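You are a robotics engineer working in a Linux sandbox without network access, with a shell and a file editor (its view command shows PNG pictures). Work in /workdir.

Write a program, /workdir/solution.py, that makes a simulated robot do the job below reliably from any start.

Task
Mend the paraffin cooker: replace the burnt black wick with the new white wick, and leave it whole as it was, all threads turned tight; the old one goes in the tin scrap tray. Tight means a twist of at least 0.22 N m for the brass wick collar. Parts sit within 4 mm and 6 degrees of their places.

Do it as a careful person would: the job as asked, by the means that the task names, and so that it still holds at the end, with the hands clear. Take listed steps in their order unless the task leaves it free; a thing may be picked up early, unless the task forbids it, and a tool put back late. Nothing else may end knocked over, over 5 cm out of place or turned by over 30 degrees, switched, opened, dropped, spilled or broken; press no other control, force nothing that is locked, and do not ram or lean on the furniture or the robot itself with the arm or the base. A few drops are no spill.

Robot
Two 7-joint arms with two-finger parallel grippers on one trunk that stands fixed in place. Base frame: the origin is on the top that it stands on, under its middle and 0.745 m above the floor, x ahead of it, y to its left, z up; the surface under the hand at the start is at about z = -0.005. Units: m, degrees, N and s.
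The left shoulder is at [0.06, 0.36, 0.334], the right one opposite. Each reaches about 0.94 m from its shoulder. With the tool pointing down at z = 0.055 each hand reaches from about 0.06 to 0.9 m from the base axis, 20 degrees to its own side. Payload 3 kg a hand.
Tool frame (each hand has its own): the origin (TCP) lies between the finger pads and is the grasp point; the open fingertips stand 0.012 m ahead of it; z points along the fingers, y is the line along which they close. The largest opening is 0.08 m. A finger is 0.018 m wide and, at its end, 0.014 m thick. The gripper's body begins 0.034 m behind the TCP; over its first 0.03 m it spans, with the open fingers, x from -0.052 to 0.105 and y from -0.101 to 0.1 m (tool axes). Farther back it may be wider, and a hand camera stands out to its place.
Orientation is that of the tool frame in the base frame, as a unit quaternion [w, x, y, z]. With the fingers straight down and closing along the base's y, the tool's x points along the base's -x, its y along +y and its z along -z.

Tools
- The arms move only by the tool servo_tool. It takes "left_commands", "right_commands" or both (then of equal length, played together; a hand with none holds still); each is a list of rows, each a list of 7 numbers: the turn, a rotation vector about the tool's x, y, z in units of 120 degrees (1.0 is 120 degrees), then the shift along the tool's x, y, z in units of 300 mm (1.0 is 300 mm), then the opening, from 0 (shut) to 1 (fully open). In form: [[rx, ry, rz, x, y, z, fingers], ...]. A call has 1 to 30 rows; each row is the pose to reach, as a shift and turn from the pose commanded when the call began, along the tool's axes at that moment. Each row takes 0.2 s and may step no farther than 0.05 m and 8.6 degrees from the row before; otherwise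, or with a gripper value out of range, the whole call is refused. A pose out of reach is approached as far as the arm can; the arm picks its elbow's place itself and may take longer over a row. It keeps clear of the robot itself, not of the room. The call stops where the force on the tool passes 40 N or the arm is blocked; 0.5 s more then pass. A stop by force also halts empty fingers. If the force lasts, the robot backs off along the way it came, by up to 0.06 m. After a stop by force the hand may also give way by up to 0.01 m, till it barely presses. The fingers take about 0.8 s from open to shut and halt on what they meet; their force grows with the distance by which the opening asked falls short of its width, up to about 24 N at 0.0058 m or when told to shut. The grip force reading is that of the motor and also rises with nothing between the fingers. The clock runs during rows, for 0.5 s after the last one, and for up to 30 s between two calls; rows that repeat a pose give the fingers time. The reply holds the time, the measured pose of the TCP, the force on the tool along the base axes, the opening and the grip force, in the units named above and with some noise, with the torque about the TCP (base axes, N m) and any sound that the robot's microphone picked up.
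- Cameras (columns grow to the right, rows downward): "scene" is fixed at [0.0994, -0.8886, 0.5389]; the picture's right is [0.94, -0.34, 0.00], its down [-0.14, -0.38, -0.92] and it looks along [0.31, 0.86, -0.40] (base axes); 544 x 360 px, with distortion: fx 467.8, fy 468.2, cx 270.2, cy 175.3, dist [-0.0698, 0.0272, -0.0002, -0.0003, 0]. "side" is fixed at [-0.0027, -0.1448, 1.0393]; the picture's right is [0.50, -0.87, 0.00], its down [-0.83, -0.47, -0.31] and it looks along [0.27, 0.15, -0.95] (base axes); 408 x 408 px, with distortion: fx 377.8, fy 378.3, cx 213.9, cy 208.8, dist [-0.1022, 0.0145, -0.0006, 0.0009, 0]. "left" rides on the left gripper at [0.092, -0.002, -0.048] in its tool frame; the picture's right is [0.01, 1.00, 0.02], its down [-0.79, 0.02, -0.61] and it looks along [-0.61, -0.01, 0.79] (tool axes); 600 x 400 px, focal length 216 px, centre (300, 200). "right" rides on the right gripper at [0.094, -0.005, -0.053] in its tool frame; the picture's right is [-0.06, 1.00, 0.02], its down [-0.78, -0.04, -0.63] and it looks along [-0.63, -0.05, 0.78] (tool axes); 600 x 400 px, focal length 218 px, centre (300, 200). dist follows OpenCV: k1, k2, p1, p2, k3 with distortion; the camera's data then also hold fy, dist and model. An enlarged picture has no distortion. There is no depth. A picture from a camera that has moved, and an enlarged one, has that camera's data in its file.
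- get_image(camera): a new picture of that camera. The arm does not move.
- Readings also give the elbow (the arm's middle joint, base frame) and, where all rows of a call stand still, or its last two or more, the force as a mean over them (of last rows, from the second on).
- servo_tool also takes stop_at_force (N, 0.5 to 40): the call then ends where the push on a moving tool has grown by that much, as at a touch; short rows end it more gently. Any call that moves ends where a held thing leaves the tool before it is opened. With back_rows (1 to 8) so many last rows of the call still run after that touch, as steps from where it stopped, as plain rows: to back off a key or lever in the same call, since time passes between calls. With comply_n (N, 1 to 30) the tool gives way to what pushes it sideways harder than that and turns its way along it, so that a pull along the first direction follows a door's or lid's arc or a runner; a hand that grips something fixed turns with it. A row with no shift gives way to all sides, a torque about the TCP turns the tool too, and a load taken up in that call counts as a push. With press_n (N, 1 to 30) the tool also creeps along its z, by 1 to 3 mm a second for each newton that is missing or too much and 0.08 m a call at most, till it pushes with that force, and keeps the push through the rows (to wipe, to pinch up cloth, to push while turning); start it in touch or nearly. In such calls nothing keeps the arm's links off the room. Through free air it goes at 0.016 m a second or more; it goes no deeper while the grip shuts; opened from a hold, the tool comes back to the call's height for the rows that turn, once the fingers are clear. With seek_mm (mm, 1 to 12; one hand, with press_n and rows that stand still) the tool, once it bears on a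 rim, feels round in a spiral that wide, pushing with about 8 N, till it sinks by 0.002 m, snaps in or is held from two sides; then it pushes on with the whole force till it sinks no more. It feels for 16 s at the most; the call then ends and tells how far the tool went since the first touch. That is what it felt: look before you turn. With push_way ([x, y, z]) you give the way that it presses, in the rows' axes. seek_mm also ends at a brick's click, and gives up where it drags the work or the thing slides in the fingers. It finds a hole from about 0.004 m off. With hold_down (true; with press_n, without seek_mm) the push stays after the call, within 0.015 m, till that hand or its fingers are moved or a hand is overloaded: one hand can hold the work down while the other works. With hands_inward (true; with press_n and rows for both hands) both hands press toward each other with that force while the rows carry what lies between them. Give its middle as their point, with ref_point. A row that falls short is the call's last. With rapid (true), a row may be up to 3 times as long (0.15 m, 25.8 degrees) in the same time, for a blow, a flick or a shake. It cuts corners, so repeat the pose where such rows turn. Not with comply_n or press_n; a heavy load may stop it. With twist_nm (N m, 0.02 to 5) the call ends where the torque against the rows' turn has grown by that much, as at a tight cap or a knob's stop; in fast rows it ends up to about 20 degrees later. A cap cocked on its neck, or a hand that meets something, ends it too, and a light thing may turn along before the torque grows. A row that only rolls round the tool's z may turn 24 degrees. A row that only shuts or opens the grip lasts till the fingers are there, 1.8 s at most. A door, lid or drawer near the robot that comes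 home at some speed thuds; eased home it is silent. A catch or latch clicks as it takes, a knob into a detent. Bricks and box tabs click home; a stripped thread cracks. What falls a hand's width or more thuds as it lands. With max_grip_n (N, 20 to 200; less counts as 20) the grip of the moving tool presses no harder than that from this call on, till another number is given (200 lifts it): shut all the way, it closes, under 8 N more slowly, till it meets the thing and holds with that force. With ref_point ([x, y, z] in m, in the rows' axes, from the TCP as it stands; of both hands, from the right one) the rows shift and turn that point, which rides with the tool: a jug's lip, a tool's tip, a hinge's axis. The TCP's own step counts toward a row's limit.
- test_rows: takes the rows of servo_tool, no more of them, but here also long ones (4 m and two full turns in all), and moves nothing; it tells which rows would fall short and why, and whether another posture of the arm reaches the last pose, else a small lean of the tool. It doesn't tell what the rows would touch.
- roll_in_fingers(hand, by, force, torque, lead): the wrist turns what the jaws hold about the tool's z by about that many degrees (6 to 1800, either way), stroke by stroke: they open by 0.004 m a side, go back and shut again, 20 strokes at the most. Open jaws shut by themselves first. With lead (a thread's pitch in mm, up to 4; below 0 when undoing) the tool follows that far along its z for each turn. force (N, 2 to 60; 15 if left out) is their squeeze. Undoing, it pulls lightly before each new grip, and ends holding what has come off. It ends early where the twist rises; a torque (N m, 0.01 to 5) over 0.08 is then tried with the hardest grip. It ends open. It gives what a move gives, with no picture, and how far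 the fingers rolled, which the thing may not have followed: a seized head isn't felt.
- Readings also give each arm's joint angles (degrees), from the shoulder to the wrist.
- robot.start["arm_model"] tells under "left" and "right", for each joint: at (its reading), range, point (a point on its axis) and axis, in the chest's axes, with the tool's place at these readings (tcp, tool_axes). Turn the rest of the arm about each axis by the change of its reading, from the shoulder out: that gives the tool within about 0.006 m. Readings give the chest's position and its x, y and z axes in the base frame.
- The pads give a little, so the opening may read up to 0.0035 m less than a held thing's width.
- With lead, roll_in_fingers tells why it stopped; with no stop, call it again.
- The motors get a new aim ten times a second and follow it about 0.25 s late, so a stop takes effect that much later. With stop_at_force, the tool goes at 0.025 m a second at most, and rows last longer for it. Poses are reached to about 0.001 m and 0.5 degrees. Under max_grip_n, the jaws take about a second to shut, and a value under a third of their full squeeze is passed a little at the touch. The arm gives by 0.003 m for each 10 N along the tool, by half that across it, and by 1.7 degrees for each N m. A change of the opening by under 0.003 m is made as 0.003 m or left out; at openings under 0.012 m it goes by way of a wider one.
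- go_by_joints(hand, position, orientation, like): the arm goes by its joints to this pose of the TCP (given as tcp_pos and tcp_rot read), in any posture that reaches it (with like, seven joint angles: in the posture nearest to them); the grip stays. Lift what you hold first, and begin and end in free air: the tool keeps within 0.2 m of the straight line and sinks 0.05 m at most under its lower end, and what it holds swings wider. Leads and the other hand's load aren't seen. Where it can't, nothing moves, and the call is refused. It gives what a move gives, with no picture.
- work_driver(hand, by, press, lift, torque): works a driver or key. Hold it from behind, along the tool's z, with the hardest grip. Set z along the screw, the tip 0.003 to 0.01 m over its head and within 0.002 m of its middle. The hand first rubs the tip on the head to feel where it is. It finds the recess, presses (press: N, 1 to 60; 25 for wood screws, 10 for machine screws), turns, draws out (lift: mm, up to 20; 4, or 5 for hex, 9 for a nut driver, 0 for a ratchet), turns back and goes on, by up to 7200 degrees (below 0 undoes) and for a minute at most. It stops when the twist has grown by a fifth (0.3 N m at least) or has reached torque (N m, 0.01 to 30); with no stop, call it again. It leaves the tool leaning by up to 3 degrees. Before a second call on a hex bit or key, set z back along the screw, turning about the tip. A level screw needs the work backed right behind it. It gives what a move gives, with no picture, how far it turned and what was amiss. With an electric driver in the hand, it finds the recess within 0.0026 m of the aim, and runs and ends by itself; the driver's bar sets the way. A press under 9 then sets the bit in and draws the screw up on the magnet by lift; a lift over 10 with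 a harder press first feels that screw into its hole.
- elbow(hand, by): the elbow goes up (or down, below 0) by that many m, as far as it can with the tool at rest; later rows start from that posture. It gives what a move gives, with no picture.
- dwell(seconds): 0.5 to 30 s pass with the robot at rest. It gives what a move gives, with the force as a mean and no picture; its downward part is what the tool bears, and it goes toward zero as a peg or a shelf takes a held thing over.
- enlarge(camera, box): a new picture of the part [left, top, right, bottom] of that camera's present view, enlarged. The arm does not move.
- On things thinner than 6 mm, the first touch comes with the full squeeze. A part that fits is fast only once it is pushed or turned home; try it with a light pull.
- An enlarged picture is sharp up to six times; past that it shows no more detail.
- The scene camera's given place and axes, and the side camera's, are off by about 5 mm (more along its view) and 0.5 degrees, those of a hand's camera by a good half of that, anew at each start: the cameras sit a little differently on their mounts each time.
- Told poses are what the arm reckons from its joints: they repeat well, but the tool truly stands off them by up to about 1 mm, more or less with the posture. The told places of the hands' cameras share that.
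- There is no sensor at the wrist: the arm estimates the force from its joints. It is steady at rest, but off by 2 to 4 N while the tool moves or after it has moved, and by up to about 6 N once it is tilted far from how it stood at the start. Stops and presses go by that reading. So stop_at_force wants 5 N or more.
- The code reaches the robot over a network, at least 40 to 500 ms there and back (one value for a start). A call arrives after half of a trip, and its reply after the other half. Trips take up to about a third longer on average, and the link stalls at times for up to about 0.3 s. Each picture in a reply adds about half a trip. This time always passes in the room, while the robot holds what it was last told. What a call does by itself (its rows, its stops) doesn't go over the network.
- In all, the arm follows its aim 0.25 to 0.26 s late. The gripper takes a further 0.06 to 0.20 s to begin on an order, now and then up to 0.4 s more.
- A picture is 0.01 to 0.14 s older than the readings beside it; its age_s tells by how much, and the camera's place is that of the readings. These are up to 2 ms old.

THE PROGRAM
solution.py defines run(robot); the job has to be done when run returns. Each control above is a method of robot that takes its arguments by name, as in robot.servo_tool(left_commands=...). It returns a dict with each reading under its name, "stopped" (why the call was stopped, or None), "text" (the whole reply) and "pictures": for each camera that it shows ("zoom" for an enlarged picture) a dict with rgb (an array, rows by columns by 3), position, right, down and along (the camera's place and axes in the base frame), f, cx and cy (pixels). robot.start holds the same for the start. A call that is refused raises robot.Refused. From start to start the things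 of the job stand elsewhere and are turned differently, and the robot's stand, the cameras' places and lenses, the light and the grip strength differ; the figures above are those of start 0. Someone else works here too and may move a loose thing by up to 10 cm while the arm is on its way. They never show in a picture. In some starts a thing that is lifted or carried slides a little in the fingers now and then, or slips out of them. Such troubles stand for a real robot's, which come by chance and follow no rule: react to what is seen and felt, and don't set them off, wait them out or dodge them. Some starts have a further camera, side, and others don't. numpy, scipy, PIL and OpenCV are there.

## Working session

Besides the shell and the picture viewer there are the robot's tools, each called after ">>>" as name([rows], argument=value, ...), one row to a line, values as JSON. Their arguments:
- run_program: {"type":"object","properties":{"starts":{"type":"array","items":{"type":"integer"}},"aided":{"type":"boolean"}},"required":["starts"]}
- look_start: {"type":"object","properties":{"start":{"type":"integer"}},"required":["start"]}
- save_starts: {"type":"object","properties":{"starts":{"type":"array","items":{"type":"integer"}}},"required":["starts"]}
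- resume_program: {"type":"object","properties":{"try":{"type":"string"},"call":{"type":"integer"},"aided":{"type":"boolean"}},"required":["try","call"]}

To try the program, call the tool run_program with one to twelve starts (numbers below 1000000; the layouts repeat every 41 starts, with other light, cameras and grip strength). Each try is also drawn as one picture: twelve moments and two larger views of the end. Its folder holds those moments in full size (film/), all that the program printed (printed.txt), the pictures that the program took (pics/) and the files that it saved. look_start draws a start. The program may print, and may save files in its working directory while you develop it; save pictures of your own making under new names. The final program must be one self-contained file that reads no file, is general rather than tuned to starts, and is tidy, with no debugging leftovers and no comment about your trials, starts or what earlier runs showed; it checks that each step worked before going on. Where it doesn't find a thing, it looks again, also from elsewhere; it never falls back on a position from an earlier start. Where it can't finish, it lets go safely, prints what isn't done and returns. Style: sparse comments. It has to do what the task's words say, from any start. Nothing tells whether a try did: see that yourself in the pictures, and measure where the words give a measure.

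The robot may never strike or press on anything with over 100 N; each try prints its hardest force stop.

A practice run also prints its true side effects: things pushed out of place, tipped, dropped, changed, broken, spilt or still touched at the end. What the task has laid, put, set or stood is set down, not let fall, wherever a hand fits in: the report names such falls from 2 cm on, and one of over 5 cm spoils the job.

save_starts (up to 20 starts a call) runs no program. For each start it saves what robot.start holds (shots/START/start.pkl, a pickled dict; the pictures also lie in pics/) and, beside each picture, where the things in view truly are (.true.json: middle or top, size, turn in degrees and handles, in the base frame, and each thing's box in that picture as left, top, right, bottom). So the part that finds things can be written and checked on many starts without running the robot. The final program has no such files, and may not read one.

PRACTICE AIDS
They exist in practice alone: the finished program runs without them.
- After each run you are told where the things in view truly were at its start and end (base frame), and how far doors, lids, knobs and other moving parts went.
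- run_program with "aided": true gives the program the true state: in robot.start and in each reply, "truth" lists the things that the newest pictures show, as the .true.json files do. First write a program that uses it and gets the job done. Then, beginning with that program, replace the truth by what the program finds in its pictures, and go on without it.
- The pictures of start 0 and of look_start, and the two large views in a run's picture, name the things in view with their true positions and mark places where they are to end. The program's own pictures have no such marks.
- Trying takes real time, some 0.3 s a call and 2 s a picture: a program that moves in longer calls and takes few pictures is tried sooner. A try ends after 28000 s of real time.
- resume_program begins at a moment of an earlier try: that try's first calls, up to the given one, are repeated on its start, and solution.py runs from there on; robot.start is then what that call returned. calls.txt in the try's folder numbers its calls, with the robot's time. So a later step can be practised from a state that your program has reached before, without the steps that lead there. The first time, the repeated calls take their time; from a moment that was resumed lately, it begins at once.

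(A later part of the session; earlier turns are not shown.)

```bash
cd /workdir && ls runs | tail -20 && wc -l src/*.py && cat mk.sh && ls runs/027_start18 2>/dev/null; ls runs/027_start13; cat dev/ev.sh; free -m; df -h . /tmp
```

```text
023_start9
024_start1
024_start10
024_start12
024_start3
025_start10
025_start11
025_start14
025_start16
025_start21
025_start22
025_start23
025_start36
026_start36
027_start13
027_start17
027_start18
027_start19
027_start20
027_start24
  140 src/a_geom.py
  350 src/b_models.py
  219 src/c_vision.py
  203 src/d_arm.py
  167 src/e_find.py
  297 src/f_plan.py
  539 src/g_job.py
 1915 total
#!/bin/bash
cd /workdir
if [ "$1" = final ]; then cat src/*.py | grep -v '#dev' > solution.py; else cat src/*.py dev/log.py "$@" > solution.py; fi
python3 -m py_compile solution.py && wc -l solution.py; python3 -m pyflakes solution.py 2>/dev/null | head
log.txt
o013.jpg
o014.jpg
o015.jpg
o016.jpg
o017.jpg
o018.jpg
o019.jpg
o020.jpg
o021.jpg
o022.jpg
o023.jpg
o024.jpg
o025.jpg
o026.jpg
o027.jpg
o031.jpg
o032.jpg
o033.jpg
o034.jpg
o035.jpg
o036.jpg
o037.jpg
o038.jpg
o039.jpg
o040.jpg
o041.jpg
o042.jpg
o046.jpg
o047.jpg
o048.jpg
o052.jpg
o053.jpg
o054.jpg
o055.jpg
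o056.jpg
o057.jpg
o064.jpg
o065.jpg
o066.jpg
o070.jpg
o071.jpg
o072.jpg
o073.jpg
o077.jpg
o078.jpg
o079.jpg
o080.jpg
o081.jpg
o082.jpg
o083.jpg
o084.jpg
o085.jpg
o086.jpg
o090.jpg
o091.jpg
o092.jpg
o093.jpg
o094.jpg
o095.jpg
o096.jpg
o097.jpg
o098.jpg
o099.jpg
o100.jpg
o101.jpg
o102.jpg
o103.jpg
o104.jpg
o105.jpg
o106.jpg
o107.jpg
o108.jpg
o109.jpg
o110.jpg
o111.jpg
o112.jpg
o113.jpg
o114.jpg
o115.jpg
o116.jpg
o120.jpg
o121.jpg
o122.jpg
o123.jpg
o124.jpg
o125.jpg
o126.jpg
o127.jpg
o128.jpg
o129.jpg
o130.jpg
o131.jpg
o132.jpg
o133.jpg
o134.jpg
o135.jpg
o136.jpg
o137.jpg
o138.jpg
o139.jpg
o140.jpg
o141.jpg
o142.jpg
o143.jpg
o144.jpg
o145.jpg
o146.jpg
o147.jpg
o148.jpg
o149.jpg
o150.jpg
o151.jpg
o152.jpg
o153.jpg
pics
printed.txt
s015.pkl
s018.pkl
s019.pkl
s020.pkl
s021.pkl
s022.pkl
s023.pkl
s024.pkl
s025.pkl
s026.pkl
s027.pkl
s033.pkl
s034.pkl
s035.pkl
s036.pkl
s037.pkl
s038.pkl
s039.pkl
s040.pkl
s041.pkl
s042.pkl
s048.pkl
s054.pkl
s057.pkl
s066.pkl
s072.pkl
s073.pkl
s079.pkl
s080.pkl
s081.pkl
s082.pkl
s083.pkl
s084.pkl
s085.pkl
s086.pkl
s092.pkl
s093.pkl
s094.pkl
s095.pkl
s096.pkl
s097.pkl
s098.pkl
s099.pkl
s100.pkl
s101.pkl
s102.pkl
s103.pkl
s104.pkl
s105.pkl
s106.pkl
s107.pkl
s108.pkl
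s109.pkl
s110.pkl
s111.pkl
s112.pkl
s113.pkl
s114.pkl
s115.pkl
s116.pkl
s122.pkl
s123.pkl
s124.pkl
s125.pkl
s126.pkl
s127.pkl
s128.pkl
s129.pkl
s130.pkl
s131.pkl
s132.pkl
s133.pkl
s134.pkl
s135.pkl
s136.pkl
s137.pkl
s138.pkl
s139.pkl
s140.pkl
s141.pkl
s142.pkl
s143.pkl
s144.pkl
s145.pkl
s146.pkl
s147.pkl
s148.pkl
s149.pkl
s150.pkl
s151.pkl
s152.pkl
s153.pkl
solution.py
v001.pkl
v002.pkl
v003.pkl
v004.pkl
v005.pkl
v006.pkl
v007.pkl
v008.pkl
v009.pkl
v010.pkl
v011.pkl
v012.pkl
v013.pkl
v014.pkl
v015.pkl
v016.pkl
v017.pkl
v018.pkl
v019.pkl
v020.pkl
v021.pkl
v022.pkl
v023.pkl
v024.pkl
v025.pkl
v026.pkl
v027.pkl
v028.pkl
v029.pkl
v030.pkl
v031.pkl
v032.pkl
v033.pkl
v034.pkl
v035.pkl
v036.pkl
v037.pkl
v038.pkl
v039.pkl
v040.pkl
v041.pkl
v042.pkl
v043.pkl
v044.pkl
v045.pkl
v046.pkl
v047.pkl
v048.pkl
v049.pkl
v050.pkl
v051.pkl
v052.pkl
v053.pkl
v054.pkl
v055.pkl
v056.pkl
v057.pkl
v058.pkl
v059.pkl
v060.pkl
v061.pkl
v062.pkl
v063.pkl
v064.pkl
v065.pkl
v066.pkl
v067.pkl
v068.pkl
v069.pkl
v070.pkl
v071.pkl
v072.pkl
v073.pkl
v074.pkl
v075.pkl
v076.pkl
v077.pkl
v078.pkl
v079.pkl
v080.pkl
v081.pkl
v082.pkl
v083.pkl
v084.pkl
v085.pkl
v086.pkl
v087.pkl
v088.pkl
v089.pkl
v090.pkl
v091.pkl
v092.pkl
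v093.pkl
v094.pkl
v095.pkl
v096.pkl
v097.pkl
v098.pkl
v099.pkl
v100.pkl
v101.pkl
v102.pkl
v103.pkl
v104.pkl
v105.pkl
v106.pkl
v107.pkl
v108.pkl
v109.pkl
v110.pkl
v111.pkl
v112.pkl
v113.pkl
v114.pkl
v115.pkl
v116.pkl
v117.pkl
v118.pkl
v119.pkl
v120.pkl
v121.pkl
v122.pkl
v123.pkl
v124.pkl
v125.pkl
v126.pkl
v127.pkl
v128.pkl
v129.pkl
v130.pkl
v131.pkl
v132.pkl
v133.pkl
v134.pkl
v135.pkl
v136.pkl
v137.pkl
v138.pkl
v139.pkl
v140.pkl
v141.pkl
v142.pkl
v143.pkl
v144.pkl
v145.pkl
v146.pkl
v147.pkl
v148.pkl
v149.pkl
v150.pkl
v151.pkl
v152.pkl
v153.pkl
calls.txt
film
film.png
log.txt
o013.jpg
o014.jpg
o015.jpg
o016.jpg
o017.jpg
o018.jpg
o019.jpg
o020.jpg
o021.jpg
o022.jpg
o023.jpg
o024.jpg
o025.jpg
o026.jpg
o027.jpg
o031.jpg
o032.jpg
o033.jpg
pics
printed.txt
s015.pkl
s018.pkl
s019.pkl
s020.pkl
s021.pkl
s022.pkl
s023.pkl
s024.pkl
s025.pkl
s026.pkl
s027.pkl
s033.pkl
solution.py
v001.pkl
v002.pkl
v003.pkl
v004.pkl
v005.pkl
v006.pkl
v007.pkl
v008.pkl
v009.pkl
v010.pkl
v011.pkl
v012.pkl
v013.pkl
v014.pkl
v015.pkl
v016.pkl
v017.pkl
v018.pkl
v019.pkl
v020.pkl
v021.pkl
v022.pkl
v023.pkl
v024.pkl
v025.pkl
v026.pkl
v027.pkl
v028.pkl
v029.pkl
v030.pkl
v031.pkl
v032.pkl
v033.pkl
#!/bin/bash
# events of a run
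for r in "$@"; do echo "## $r"; grep -E '^DROP|^Again|confirm|AWKWARD|^Stopped|NO WAY|REFUSED|leant|passed its limit|FELT' /workdir/runs/$r/log.txt | grep -vE 'confirm (tray|new wick|burnt wick).* m 0.[6-9].* tilt [01] scale.*tilt (0|None)$' | sed 's/ scale [0-9.]*//; s/\[\([0-9]*\), [0-9, ]*\]/v\1/; s/\. / /g; s/  */ /g; s/carry\///; s/\/move\/play\/send//' | cut -c1-130; done
               total        used        free      shared  buff/cache   available
Mem:            3987         384        3281          13         573        3602
Swap:              0           0           0
Filesystem      Size  Used Avail Use% Mounted on
/dev/vda        252G  5.4G   76G   7% /
/dev/vda        252G  5.4G   76G   7% /
```

```bash
cd /workdir && cat src/a_geom.py src/b_models.py
```

```text
"""Mend the paraffin cooker: take it apart, swap the wick and build it up again.

Things are found by fitting solid models to the edges in the hand cameras' pictures.
Poses are 4x4 matrices in the base frame; models are in mm at scale 1.
"""
import contextlib
import copy
import functools
import itertools

import cv2
import numpy as np
from scipy import ndimage
from scipy.spatial import ConvexHull
from scipy.spatial.transform import Rotation

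UP = np.array([0.0, 0.0, 1.0])
WIDE = 0.08
TOP = -0.005
LEAD = 0.00175
SURE = 0.42  # the share of an outline that must show for a thing to count as seen
OVERHANG = (0.2, 0.0, 0.1)  # how far an arm may pass the table's right, far and left edges


class Trouble(Exception):
    """A step can't be done."""


    """A step went otherwise than planned; the arguments are things to look for."""


class Lost(Again):
    """The part isn't in the fingers."""


# ---------------------------------------------------------------- geometry

def rot(axis, degrees):
    c, s = np.cos(np.radians(degrees)), np.sin(np.radians(degrees))
    i, j = {"x": (1, 2), "y": (2, 0), "z": (0, 1)}[axis]
    T = np.eye(4)
    T[i, i], T[i, j], T[j, i], T[j, j] = c, -s, s, c
    return T


def shift(x=0.0, y=0.0, z=0.0):
    T = np.eye(4)
    T[:3, 3] = x, y, z
    return T


def turn(vector):
    T = np.eye(4)
    T[:3, :3] = cv2.Rodrigues(np.radians(np.asarray(vector, float)))[0]
    return T


def turn_of(T):
    return Rotation.from_matrix(T[..., :3, :3]).as_rotvec(degrees=True)


def about(point, T):
    return shift(*point) @ T @ shift(*-np.asarray(point))


def inv(T):
    return np.linalg.inv(T)


def apply(T, points):
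    return np.asarray(points, float) @ T[:3, :3].T + T[:3, 3]


def norm(v):
    return np.linalg.norm(v, axis=-1)


def dot(a, b):
    return (a * b).sum(-1)


def apart(A, B):
    """How far two poses differ, a degree counting as a millimetre."""
    return norm((A - B)[:3, 3]) + norm(turn_of(inv(A) @ B)) / 1000


def unit(v):
    return v / np.maximum(norm(v), 1e-12)[..., None]


def wrap(angle, period=360.0):
    return (angle + period / 2) % period - period / 2


def bearing(v):
    return float(np.degrees(np.arctan2(v[1], v[0])))


def way(degrees):
    a = np.radians(degrees)
    return np.stack([np.cos(a), np.sin(a), 0 * a], -1)


def tilt(T):
    return float(np.degrees(np.arccos(np.clip(T[2, 2], -1, 1))))


def raised(T, height):
    return shift(z=max(height - T[2, 3], 0)) @ T


def grid(*axes):
    return np.stack(np.meshgrid(*axes, indexing="ij"), -1).reshape(-1, len(axes))


def span(reach, step):
    n = int(np.ceil(reach / step - 1e-9))
    return np.arange(-n, n + 1) * step


def shifts(offsets):
    moves = np.tile(np.eye(4), (len(offsets), 1, 1))
    moves[:, :offsets.shape[1], 3] = offsets
    return moves


def turns(axis, angles):
    return np.array([rot(axis, angle) for angle in angles])


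def place(poses, points):
    """The points at each of many poses."""
    return points @ np.swapaxes(poses[..., :3, :3], -1, -2) + poses[..., None, :3, 3]


def thinned(points, pace):
    return points[np.unique(np.round(points / pace), axis=0, return_index=True)[1]]


# ---------------------------------------------------------------- models

class Shape:
    """Upright rings (r_in, r_out, z0, z1[, x, y]), boxes (pose, half sizes) and rods (a, b, r).

    marks (r, z) add or take away circular edges; lines (a, b), if given, are the only edges.
    """

    def __init__(self, rings=(), boxes=(), rods=(), marks=(), lines=(), pace=2.5):
        self.rings = [tuple(r) + (0.0, 0.0)[:6 - len(r)] for r in rings]
        self.boxes = [(T, inv(T), np.array(half, float)) for T, half in boxes]
        self.rods = [(np.array(a, float), np.array(b, float), r) for a, b, r in rods]
        self.pace = pace
        edges, circles = [np.zeros((0, 6))], {(r, z, 0.0, 0.0) for r, z in marks}
        for r_in, r_out, z0, z1, x, y in self.rings:
            circles ^= {(r, z, x, y) for r in (r_in, r_out) if r for z in (z0, z1)}
        for r, z, x, y in sorted(circles):
            a = np.linspace(0, 360, int(np.clip(6.3 * r / pace, 16, 110)), endpoint=False)
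            edges.append(np.hstack([r * way(a) + [x, y, z], way(a + 90)]))
        if not lines:
            lines = [apply(T, pair) for T, _, half in self.boxes
                     for pair in itertools.combinations(grid(*[(-h, h) for h in half]), 2)
                     if np.count_nonzero(pair[0] - pair[1]) == 1]
        self.edges = np.vstack(edges + [self.line(*np.array(pair, float)) for pair in lines])

    def line(self, a, b):
        n = int(norm(b - a) / self.pace) - 1
        t = (np.arange(n)[:, None] + 1) / max(n + 1, 1)
        return np.hstack([a + t * (b - a), np.tile(unit(b - a), (len(t), 1))])

    def outline(self, eye):
        """Points and tangents of the edges and silhouettes, as seen from eye."""
        found = [self.edges]
        for _, r, z0, z1, x, y in self.rings:
            to_eye = eye[:2] - [x, y]
            if norm(to_eye) > 1.3 * r:
                for side in (-1, 1):
                    p = r * way(bearing(to_eye) + side * np.degrees(np.arccos(r / norm(to_eye))))
                    found.append(self.line(p + [x, y, z0], p + [x, y, z1]))
        for a, b, r in self.rods:
            line, aside = self.line(a, b), np.r_[r * unit(np.cross(b - a, eye - a)), 0, 0, 0]
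            found += [line + aside, line - aside]
        return np.vstack(found)

    def hides(self, points, eye, skin=0.3):
        """Which of the lines from points to eye run through the shape."""
        d = eye - points
        d = np.where(np.abs(d) < 1e-9, 1e-9, d)
        hit = np.zeros(len(points), bool)
        flat = dot(d[:, :2], d[:, :2])
        for r_in, r_out, z0, z1, x, y in self.rings:
            q = points[:, :2] - [x, y]
            middle = -dot(q, d[:, :2]) / flat
            miss = dot(q, q) - middle ** 2 * flat
            outer = np.sqrt(np.maximum((r_out - skin) ** 2 - miss, 0) / flat)
            inner = np.sqrt(np.maximum((r_in + skin) ** 2 - miss, 0) / flat) * (r_in > 0)
            ta, tb = (z0 + skin - points[:, 2]) / d[:, 2], (z1 - skin - points[:, 2]) / d[:, 2]
            lo = np.maximum(np.maximum(np.minimum(ta, tb), middle - outer), 0)
            hi = np.minimum(np.minimum(np.maximum(ta, tb), middle + outer), 1)
            hit |= (lo < hi) & ((lo < middle - inner) | (hi > middle + inner))
        for _, back, half in self.boxes:
            q, e = apply(back, points), d @ back[:3, :3].T
            e = np.where(np.abs(e) < 1e-9, 1e-9, e)
            ta, tb = (skin - half - q) / e, (half - skin - q) / e
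            hit |= np.maximum(np.minimum(ta, tb).max(1), 0) < np.minimum(np.maximum(ta, tb).min(1), 1)
        for a, b, r in self.rods:
            e, w = b - a, a - points
            de, dd, we, wd = d @ e, dot(d, d), w @ e, dot(w, d)
            det = np.maximum(dd * (e @ e) - de ** 2, 1e-9)
            t, s = (wd * (e @ e) - we * de) / det, (wd * de - we * dd) / det
            miss = norm(w + s[:, None] * e - t[:, None] * d)
            hit |= (miss < r - skin) & (t > 0) & (t < 1) & (abs(s - 0.5) < 0.53)
        return hit

    def gap(self, points):
        """The distance of points from the shape, below zero inside."""
        def outside(*over):
            return np.sqrt(sum(np.maximum(v, 0) ** 2 for v in over)) + np.minimum(np.max(over, 0), 0)

        gaps = []
        for r_in, r_out, z0, z1, x, y in self.rings:
            r, z = np.hypot(points[:, 0] - x, points[:, 1] - y), points[:, 2]
            gaps.append(outside(np.maximum(r - r_out, (r_in or -r_out) - r), np.maximum(z - z1, z0 - z)))
        for _, back, half in self.boxes:
            gaps.append(outside(*(abs(apply(back, points)) - half).T))
        for a, b, r in self.rods:
            t = np.clip((points - a) @ (b - a) / dot(b - a, b - a), 0, 1)
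            gaps.append(norm(points - a - t[:, None] * (b - a)) - r)
        return np.min(gaps, 0)

    def surface(self, pace):
        """Points spread over the outside."""
        def steps(a, b):
            return np.linspace(a, b, int(np.ceil(np.linalg.norm(b - a) / pace)) + 1)

        found = []
        for _, r, z0, z1, x, y in self.rings:
            found += [r * way(np.arange(0, 360, 15 if r > 30 else 30)) + [x, y, z] for z in steps(z0, z1)]
        for T, _, half in self.boxes:
            points = grid(*[steps(-h, h) for h in half])
            found.append(apply(T, points[np.any(abs(points) == half, 1)]))
        for a, b, r in self.rods:
            found += [steps(a, b) + r * side for side in (-UP, unit((a + b) * [1, 1, 0]))]
        return np.vstack(found)

    def skin(self):
        return self.surface(6 * self.pace)


class Group:
    """Shapes fixed to each other; members are (shape, pose in mm)."""

    def __init__(self, members):
        self.members = [(shape, T, inv(T)) for shape, T in members]
        self.skin = np.vstack([apply(T, shape.skin) for shape, T in members])

    def outline(self, eye):
        found = [(shape.outline(apply(back, eye)), T) for shape, T, back in self.members]
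        return np.vstack([np.hstack([apply(T, e[:, :3]), e[:, 3:] @ T[:3, :3].T]) for e, T in found])

    def hides(self, points, eye):
        return np.any([shape.hides(apply(back, points), apply(back, eye)) for shape, _, back in self.members], 0)


class Body:
    """A shape in the room. It looks the same in so many folds of a turn; 0 is round."""

    def __init__(self, shape, pose=np.eye(4), scale=1.0, folds=1):
        self.shape, self.pose, self.scale, self.folds = shape, pose, scale, folds

    def at(self, pose):
        moved = copy.copy(self)
        moved.pose = pose
        return moved

    def world(self, points):
        return apply(self.pose, np.asarray(points) * self.scale / 1000)

    def local(self, points):
        return apply(inv(self.pose), points) * 1000 / self.scale

    def hides(self, points, eye):
        return self.shape.hides(self.local(points), self.local(eye))

    @property
    def skin(self):
        return self.world(self.shape.skin)

    @property
    def middle(self):
        return self.world(UP * self.shape.skin[:, 2].max() / 2)

    @property
    def radius(self):
        return norm(self.shape.skin[:, :2]).max() * self.scale / 1000

    def laid(self, ways):
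        """Poses at these turns with its middle over the origin and its lowest point at 0."""
        own = self.at(np.eye(4))
        offsets = place(ways, own.middle[None])[:, 0]
        offsets[:, 2] = place(ways, own.skin)[..., 2].min(1)
        return shifts(-offsets) @ ways

    def gap(self, points, most=0.1):
        """Distances of points from the body, cut off at most."""
        q, k = self.local(points), self.scale / 1000
        slack = most / k + max([r for _, _, r in self.shape.rods], default=0)
        near = np.all((q > self.shape.skin.min(0) - slack) & (q < self.shape.skin.max(0) + slack), -1)
        gaps = np.full(near.shape, most)
        gaps[near] = np.minimum(self.shape.gap(q[near]) * k, most)
        return gaps


def joined(first, *rest):
    """Bodies of one scale as a single body with the first one's pose."""
    members = [(body.shape, inv(first.pose) @ body.pose) for body in (first, *rest)]
    for _, T in members:
        T[:3, 3] *= 1000 / first.scale
    return Body(Group(members), first.pose, first.scale)


def block(x0, x1, y0, y1, z0, z1, frame=np.eye(4)):
    return (frame @ shift((x0 + x1) / 2, (y0 + y1) / 2, (z0 + z1) / 2),
            (abs(x1 - x0) / 2, abs(y1 - y0) / 2, abs(z1 - z0) / 2))


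def fins(count, r0, r1, thick, z0, z1):
    return [block(r0, r1, -thick / 2, thick / 2, z0, z1, rot("z", 360 * k / count)) for k in range(count)]


def hoop(r, z, wire):
    return [(r * way(a) + z * UP, r * way(a + 22.5) + z * UP, wire) for a in np.arange(0, 360, 22.5)]


def fingers(width, e=0.0):
    w = width * 500
    finger = [block(-9 - e, 9 + e, w - e / 3, w + 14 + e, -7, 12 + e),
              block(-10.5 - e, 10.5 + e, -3.5 - e, 3 + e, -26, 2, shift(0, w + 12, -5) @ rot("x", 35)),
              block(-11 - e, 11 + e, w + 15 - e, w + 28 + e, -40, -21 + e)]
    return [(rot("z", a) @ T, half) for T, half in finger for a in (0, 180)]


def hand_shape(width):
    """What of the hand its own camera sees."""
    return Shape(boxes=[block(-52, 31, -101, 101, -100, -35), *fingers(width, 1)], pace=50)


@functools.lru_cache(maxsize=None)
def hand_points(width):
    return np.vstack([thinned(HAND.skin, 9), thinned(Shape(boxes=fingers(width), pace=50).surface(14), 4)]) / 1000


HAND = Shape(boxes=[block(-33, 33, -103, 103, -110, -34), block(-52, -33, -25, 25, -90, -36),
                    block(33, 75, -8, 8, -100, -58), block(75, 113, -16, 16, -80, -37),
                    block(-36, 36, -92, -54, -152, -115)], pace=3.2)
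PADS = Shape(boxes=fingers(WIDE), pace=1, lines=[np.array(line) * [1, s, 1] for s in (-1, 1) for line in (
    [(9, 49.15, -5.7), (9, 49.15, 9.5)], [(9, 54.2, -5.7), (9, 54.2, 9.5)], [(9, 40, 9.5), (9, 54.2, 9.5)],
    [(9, 40, -5.7), (9, 49.15, -5.7)], [(-9, 40, -5.15), (-9, 49.15, -5.15)])])
COOKER = Shape([(0, 99.4, 0, 48.2), (92, 99.4, 48.2, 57.1), (33.7, 37.8, 74.8, 141.4), (0, 27.8, 74.8, 147.5),
                (78, 83, 164, 168.5)], marks=[(99.4, 0)])
FACE = rot("x", 60)
LEAFLET = Shape(
    boxes=[block(-210, 210, 0, 305, -30, 0, FACE), block(-210, 210, 100, 195, 0, 160)],
    lines=[apply(FACE, [(-210, y, 0), (210, y, 0)]) for y in (0, 96, 186, 274, 305)]
    + [apply(FACE, [(x, y, 0), (x, 274, 0)]) for x, y in ((-210, 0), (-101, 96), (0, 0), (101, 96), (210, 0))],
    pace=9)
TRAY = Shape(
    boxes=[block(-58, 58, -48, 48, 0, 3), block(-58, -55, -48, 48, 0, 24), block(55, 58, -48, 48, 0, 24),
           block(-58, 58, -48, -45, 0, 24), block(-58, 58, 45, 48, 0, 24)],
    lines=[line for s in (-1, 1) for line in (
        [(-48, 47 * s, 24), (48, 47 * s, 24)], [(57 * s, -38, 24), (57 * s, 38, 24)],
        [(-48, 48 * s, 4), (48, 48 * s, 4)], [(58 * s, -38, 4), (58 * s, 38, 4)])])
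TANK = Shape([(0, 99.4, 0, 48.2), (92, 99.4, 48.2, 57.1), (0, 23.6, 48.2, 57.1), (12.2, 15.4, 57.1, 89.5)],
             marks=[(99.4, 0)])
CAP = (45.5, -45.5, 60.2)
FITTINGS = Shape([(0, 12.2, 48.2, CAP[2], *CAP[:2])], rods=[((79, -79, 34), (85.5, -85.5, 34), 13)])
STAND = Shape(boxes=fins(4, 17.5, 93.4, 3.4, 120.3, 134.7), pace=4,
              rods=hoop(81.4, 118.1, 2.4) + hoop(89, 3.6, 2.7)
              + [(89 * way(a) + 3.6 * UP, 80.7 * way(a) + 118.1 * UP, 2.4) for a in range(0, 360, 90)])
STAND_HULL = Shape([(0, 93, 0, 134.7)])
SPREADER = Shape([(0, 13.5, 0, 7.6), (0, 27.8, 7.6, 10.4), (0, 7.5, 10.4, 23.8)], pace=1.8)
CASING = Shape([(33.7, 37.8, 0, 66.6)], fins(2, 37.6, 63.5, 6, 44, 63.4))
OUTER = Shape([(22.6, 40.8, 0, 3), (22.6, 33.1, 3, 9.6), (22.6, 26.3, 9.6, 70.4)],
              marks=[(26.3, 13), (26.3, 66.5)])
INNER = Shape([(0, 11.3, 0, 9), (0, 18.4, 9, 12), (14.5, 18.4, 12, 64.2)],
              marks=[(18.4, 14.5), (18.4, 60.4)], pace=2)
COLLAR = Shape([(24.3, 27.6, 0, 9), (22.1, 27.6, 9, 19.9)])
WICK = Shape([(16, 23.4, 0, 2.4), (16, 20.7, 2.4, 19.7), (16.2, 21, 19.7, 30.2)], marks=[(20.7, 19.7), (16.2, 19.7)],
             pace=2)
MOUNTS = Shape(
    [(0, 53, -20, 70)] + [(0, r, -20, z, 60, y) for y in (-360, 360) for r, z in ((80, 70), (74, 270))],
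    [block(-110, 54, -28, 28, 70, 108)] + [block(-110, x, y - 97, y + 97, -20, z)
                                           for y in (-360, 360) for x, z in ((157, 2), (70, 60))],
    [((-15, 0, 110), (-150, 0, 800), 38)], pace=20)


class Part(Body):
    """A part of the cooker. In mm: its foot's height when seated, the lift that frees it and how much
    of that is a snug fit; hold is the width gripped, how far out and how low the fingertips go; spare
    is the width and the points (radius, height) at which it is gripped when it lies awkwardly."""

    def __init__(self, name, shape, seat, lift, snug, hold, spare, folds=0):
        super().__init__(shape, shift(z=-1), folds=folds)
        self.name, self.seat, self.lift, self.snug, self.hold, self.spare = name, seat, lift, snug, hold, spare
        self.seated, self.away, self.awkward, self.yaw, self.tips = True, False, False, 0.0, hold[2]
        self.places, self.points = [], np.vstack([shape.skin, shape.edges[::2, :3]])
        tilts = np.arange(-1, 182)
        rising = np.diff(-place(turns("x", tilts), shape.skin - shape.skin.mean(0))[..., 2].min(1)) > 0
        self.rests = tilts[1:-1][~rising[:-1] & rising[1:]]  # the tilts at which it lies still
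        self.brinks = tilts[1:-1][rising[:-1] & ~rising[1:]]  # and at which it topples

    def metres(self, mm):
        return mm * self.scale / 1000

    @property
    def thick(self):
        return self.metres((self.spare if self.awkward else self.hold)[0])

    @property
    def opening(self):
        return round(self.thick + (0.011 if self.shape in (COLLAR, WICK) and not self.awkward else 0.016), 3)

    def rise(self, from_seat=False):
        """The lift that takes the open fingers clear of it, and it clear of its seat."""
        depth = 45 if self.awkward else self.shape.skin[:, 2].max() - self.tips
        return self.metres(max(depth, self.lift * from_seat)) + 0.022

    @property
    def solid(self):
        return Body(STAND_HULL, self.pose, self.scale) if self.shape is STAND else self

    def safe_tilts(self):
        """Tilts from which it settles upright or on its side when let go."""
        side = [self.rests[1] + d for d in span(20, 10) if abs(d) < abs(self.brinks - self.rests[1]).min() - 10]
        return [a for a in span(70, 10) if abs(a) < self.brinks[0] - 12] + side + [-a for a in side]

    def rested(self, level):
        """The same part on a bare top, at the nearest tilt at which it can lie there."""
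        lean = tilt(self.pose)
        axis = unit(np.cross(UP, self.pose[:3, 2]))
        T = turn(axis * min(self.rests - lean, key=abs)) @ shift(*-self.pose[:3, 3]) @ self.pose
        return self.at(shift(*self.middle[:2], level) @ self.laid(T[None])[0])

    def nearest(self, others):
        """Its distance from the other bodies, below zero if it sticks in one."""
        points = self.world(self.points)
        return min(other.gap(points, 0.01).min() for other in others)

    def grips(self):
        """Tool poses in the part's axes, and what speaks against each."""
        if self.awkward:
            top = self.skin[:, 2].max()
            spots = [rot("z", yaw) @ shift(0, self.metres(y), self.metres(z))
                     for yaw in range(0, 360, 15) for out, z in self.spare[1:] for y in {out, -out}]
            leans = [(facing(0, pitch) @ shift(z=-back), 30 * back + max(-pitch, 0) / 200)
                     for pitch in range(-180, 180, 5) for back in (0, 0.005, 0.013)[:2 + (self.shape in (COLLAR, WICK))]]
            found = [(spot @ lean, cost) for spot in spots if (self.pose @ spot)[2, 3] > top - 0.05 for lean, cost in leans]
        else:
            out, pitches = self.hold[1], [0] if self.shape is COLLAR else np.arange(-14, 50, 7)
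            found = [(rot("z", yaw) @ shift(-self.metres(x), 0, self.metres(self.tips) + way(pitch) @ [0.012, 0.009, 0])
                      @ facing(0, pitch), (pitch / 75) ** 2 + max(-pitch, 0) / 25 + 0.4 * (x != out))
                     for yaw, pitch, x in itertools.product(range(0, 360, 360 // (self.folds or 24)), pitches, {out, -out})]
        points = self.metres(self.points)
        pads, kept = Body(Shape(boxes=fingers(self.opening), pace=50)), []
        for grip, cost in found:
            _, askew, upward = (self.pose @ grip)[2, :3]
            if (upward < -0.2 and abs(askew) < (0.8 if self.folds else 0.52)
                    and Body(HAND, grip).gap(points).min() > 0.003 and pads.at(grip).gap(points).min() > 0):
                kept.append((grip, cost + abs(askew)))
        return np.reshape([grip for grip, _ in kept], (-1, 4, 4)), np.array([cost for _, cost in kept])

    def way_out(self, tool):
        """The direction in which open fingers leave it."""
        across, along = tool[:3, 1], tool[:3, 2]
        return -along if self.shape is CASING and self.awkward else unit(UP - across[2] * across)


def cooker_parts():
    """From the top down, and then the new wick."""
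    return [Part("pot stand", STAND, 48.2, 113, 9, (3.4, 30, 117), (5, (81.4, 118), (89, 3.6)), folds=4),
            Part("flame spreader", SPREADER, 137.1, 8, 8, (15, 0, 12), (55.6, (0, 9))),
            Part("casing", CASING, 74.8, 70, 7, (6, -53, 43), (4.6, (35.7, 7), (35.7, 60)), folds=2),
            Part("outer sleeve", OUTER, 71.9, 73, 16, (52.6, 0, 44), (52.6, (0, 25), (0, 42), (0, 60))),
            Part("inner sleeve", INNER, 80.6, 9, 9, (36.8, 0, 36), (36.8, (0, 20), (0, 37), (0, 54))),
            Part("collar", COLLAR, 51.8, 38, 36, (55.2, 0, 2.5), (55.2, (0, 10))),
            Part("burnt wick", WICK, 57.1, 33, 33, (41.4, 0, 12), (41.4, (0, 16))),
            Part("new wick", WICK, 57.1, 33, 33, (41.4, 0, 10), (41.4, (0, 16)))]
```

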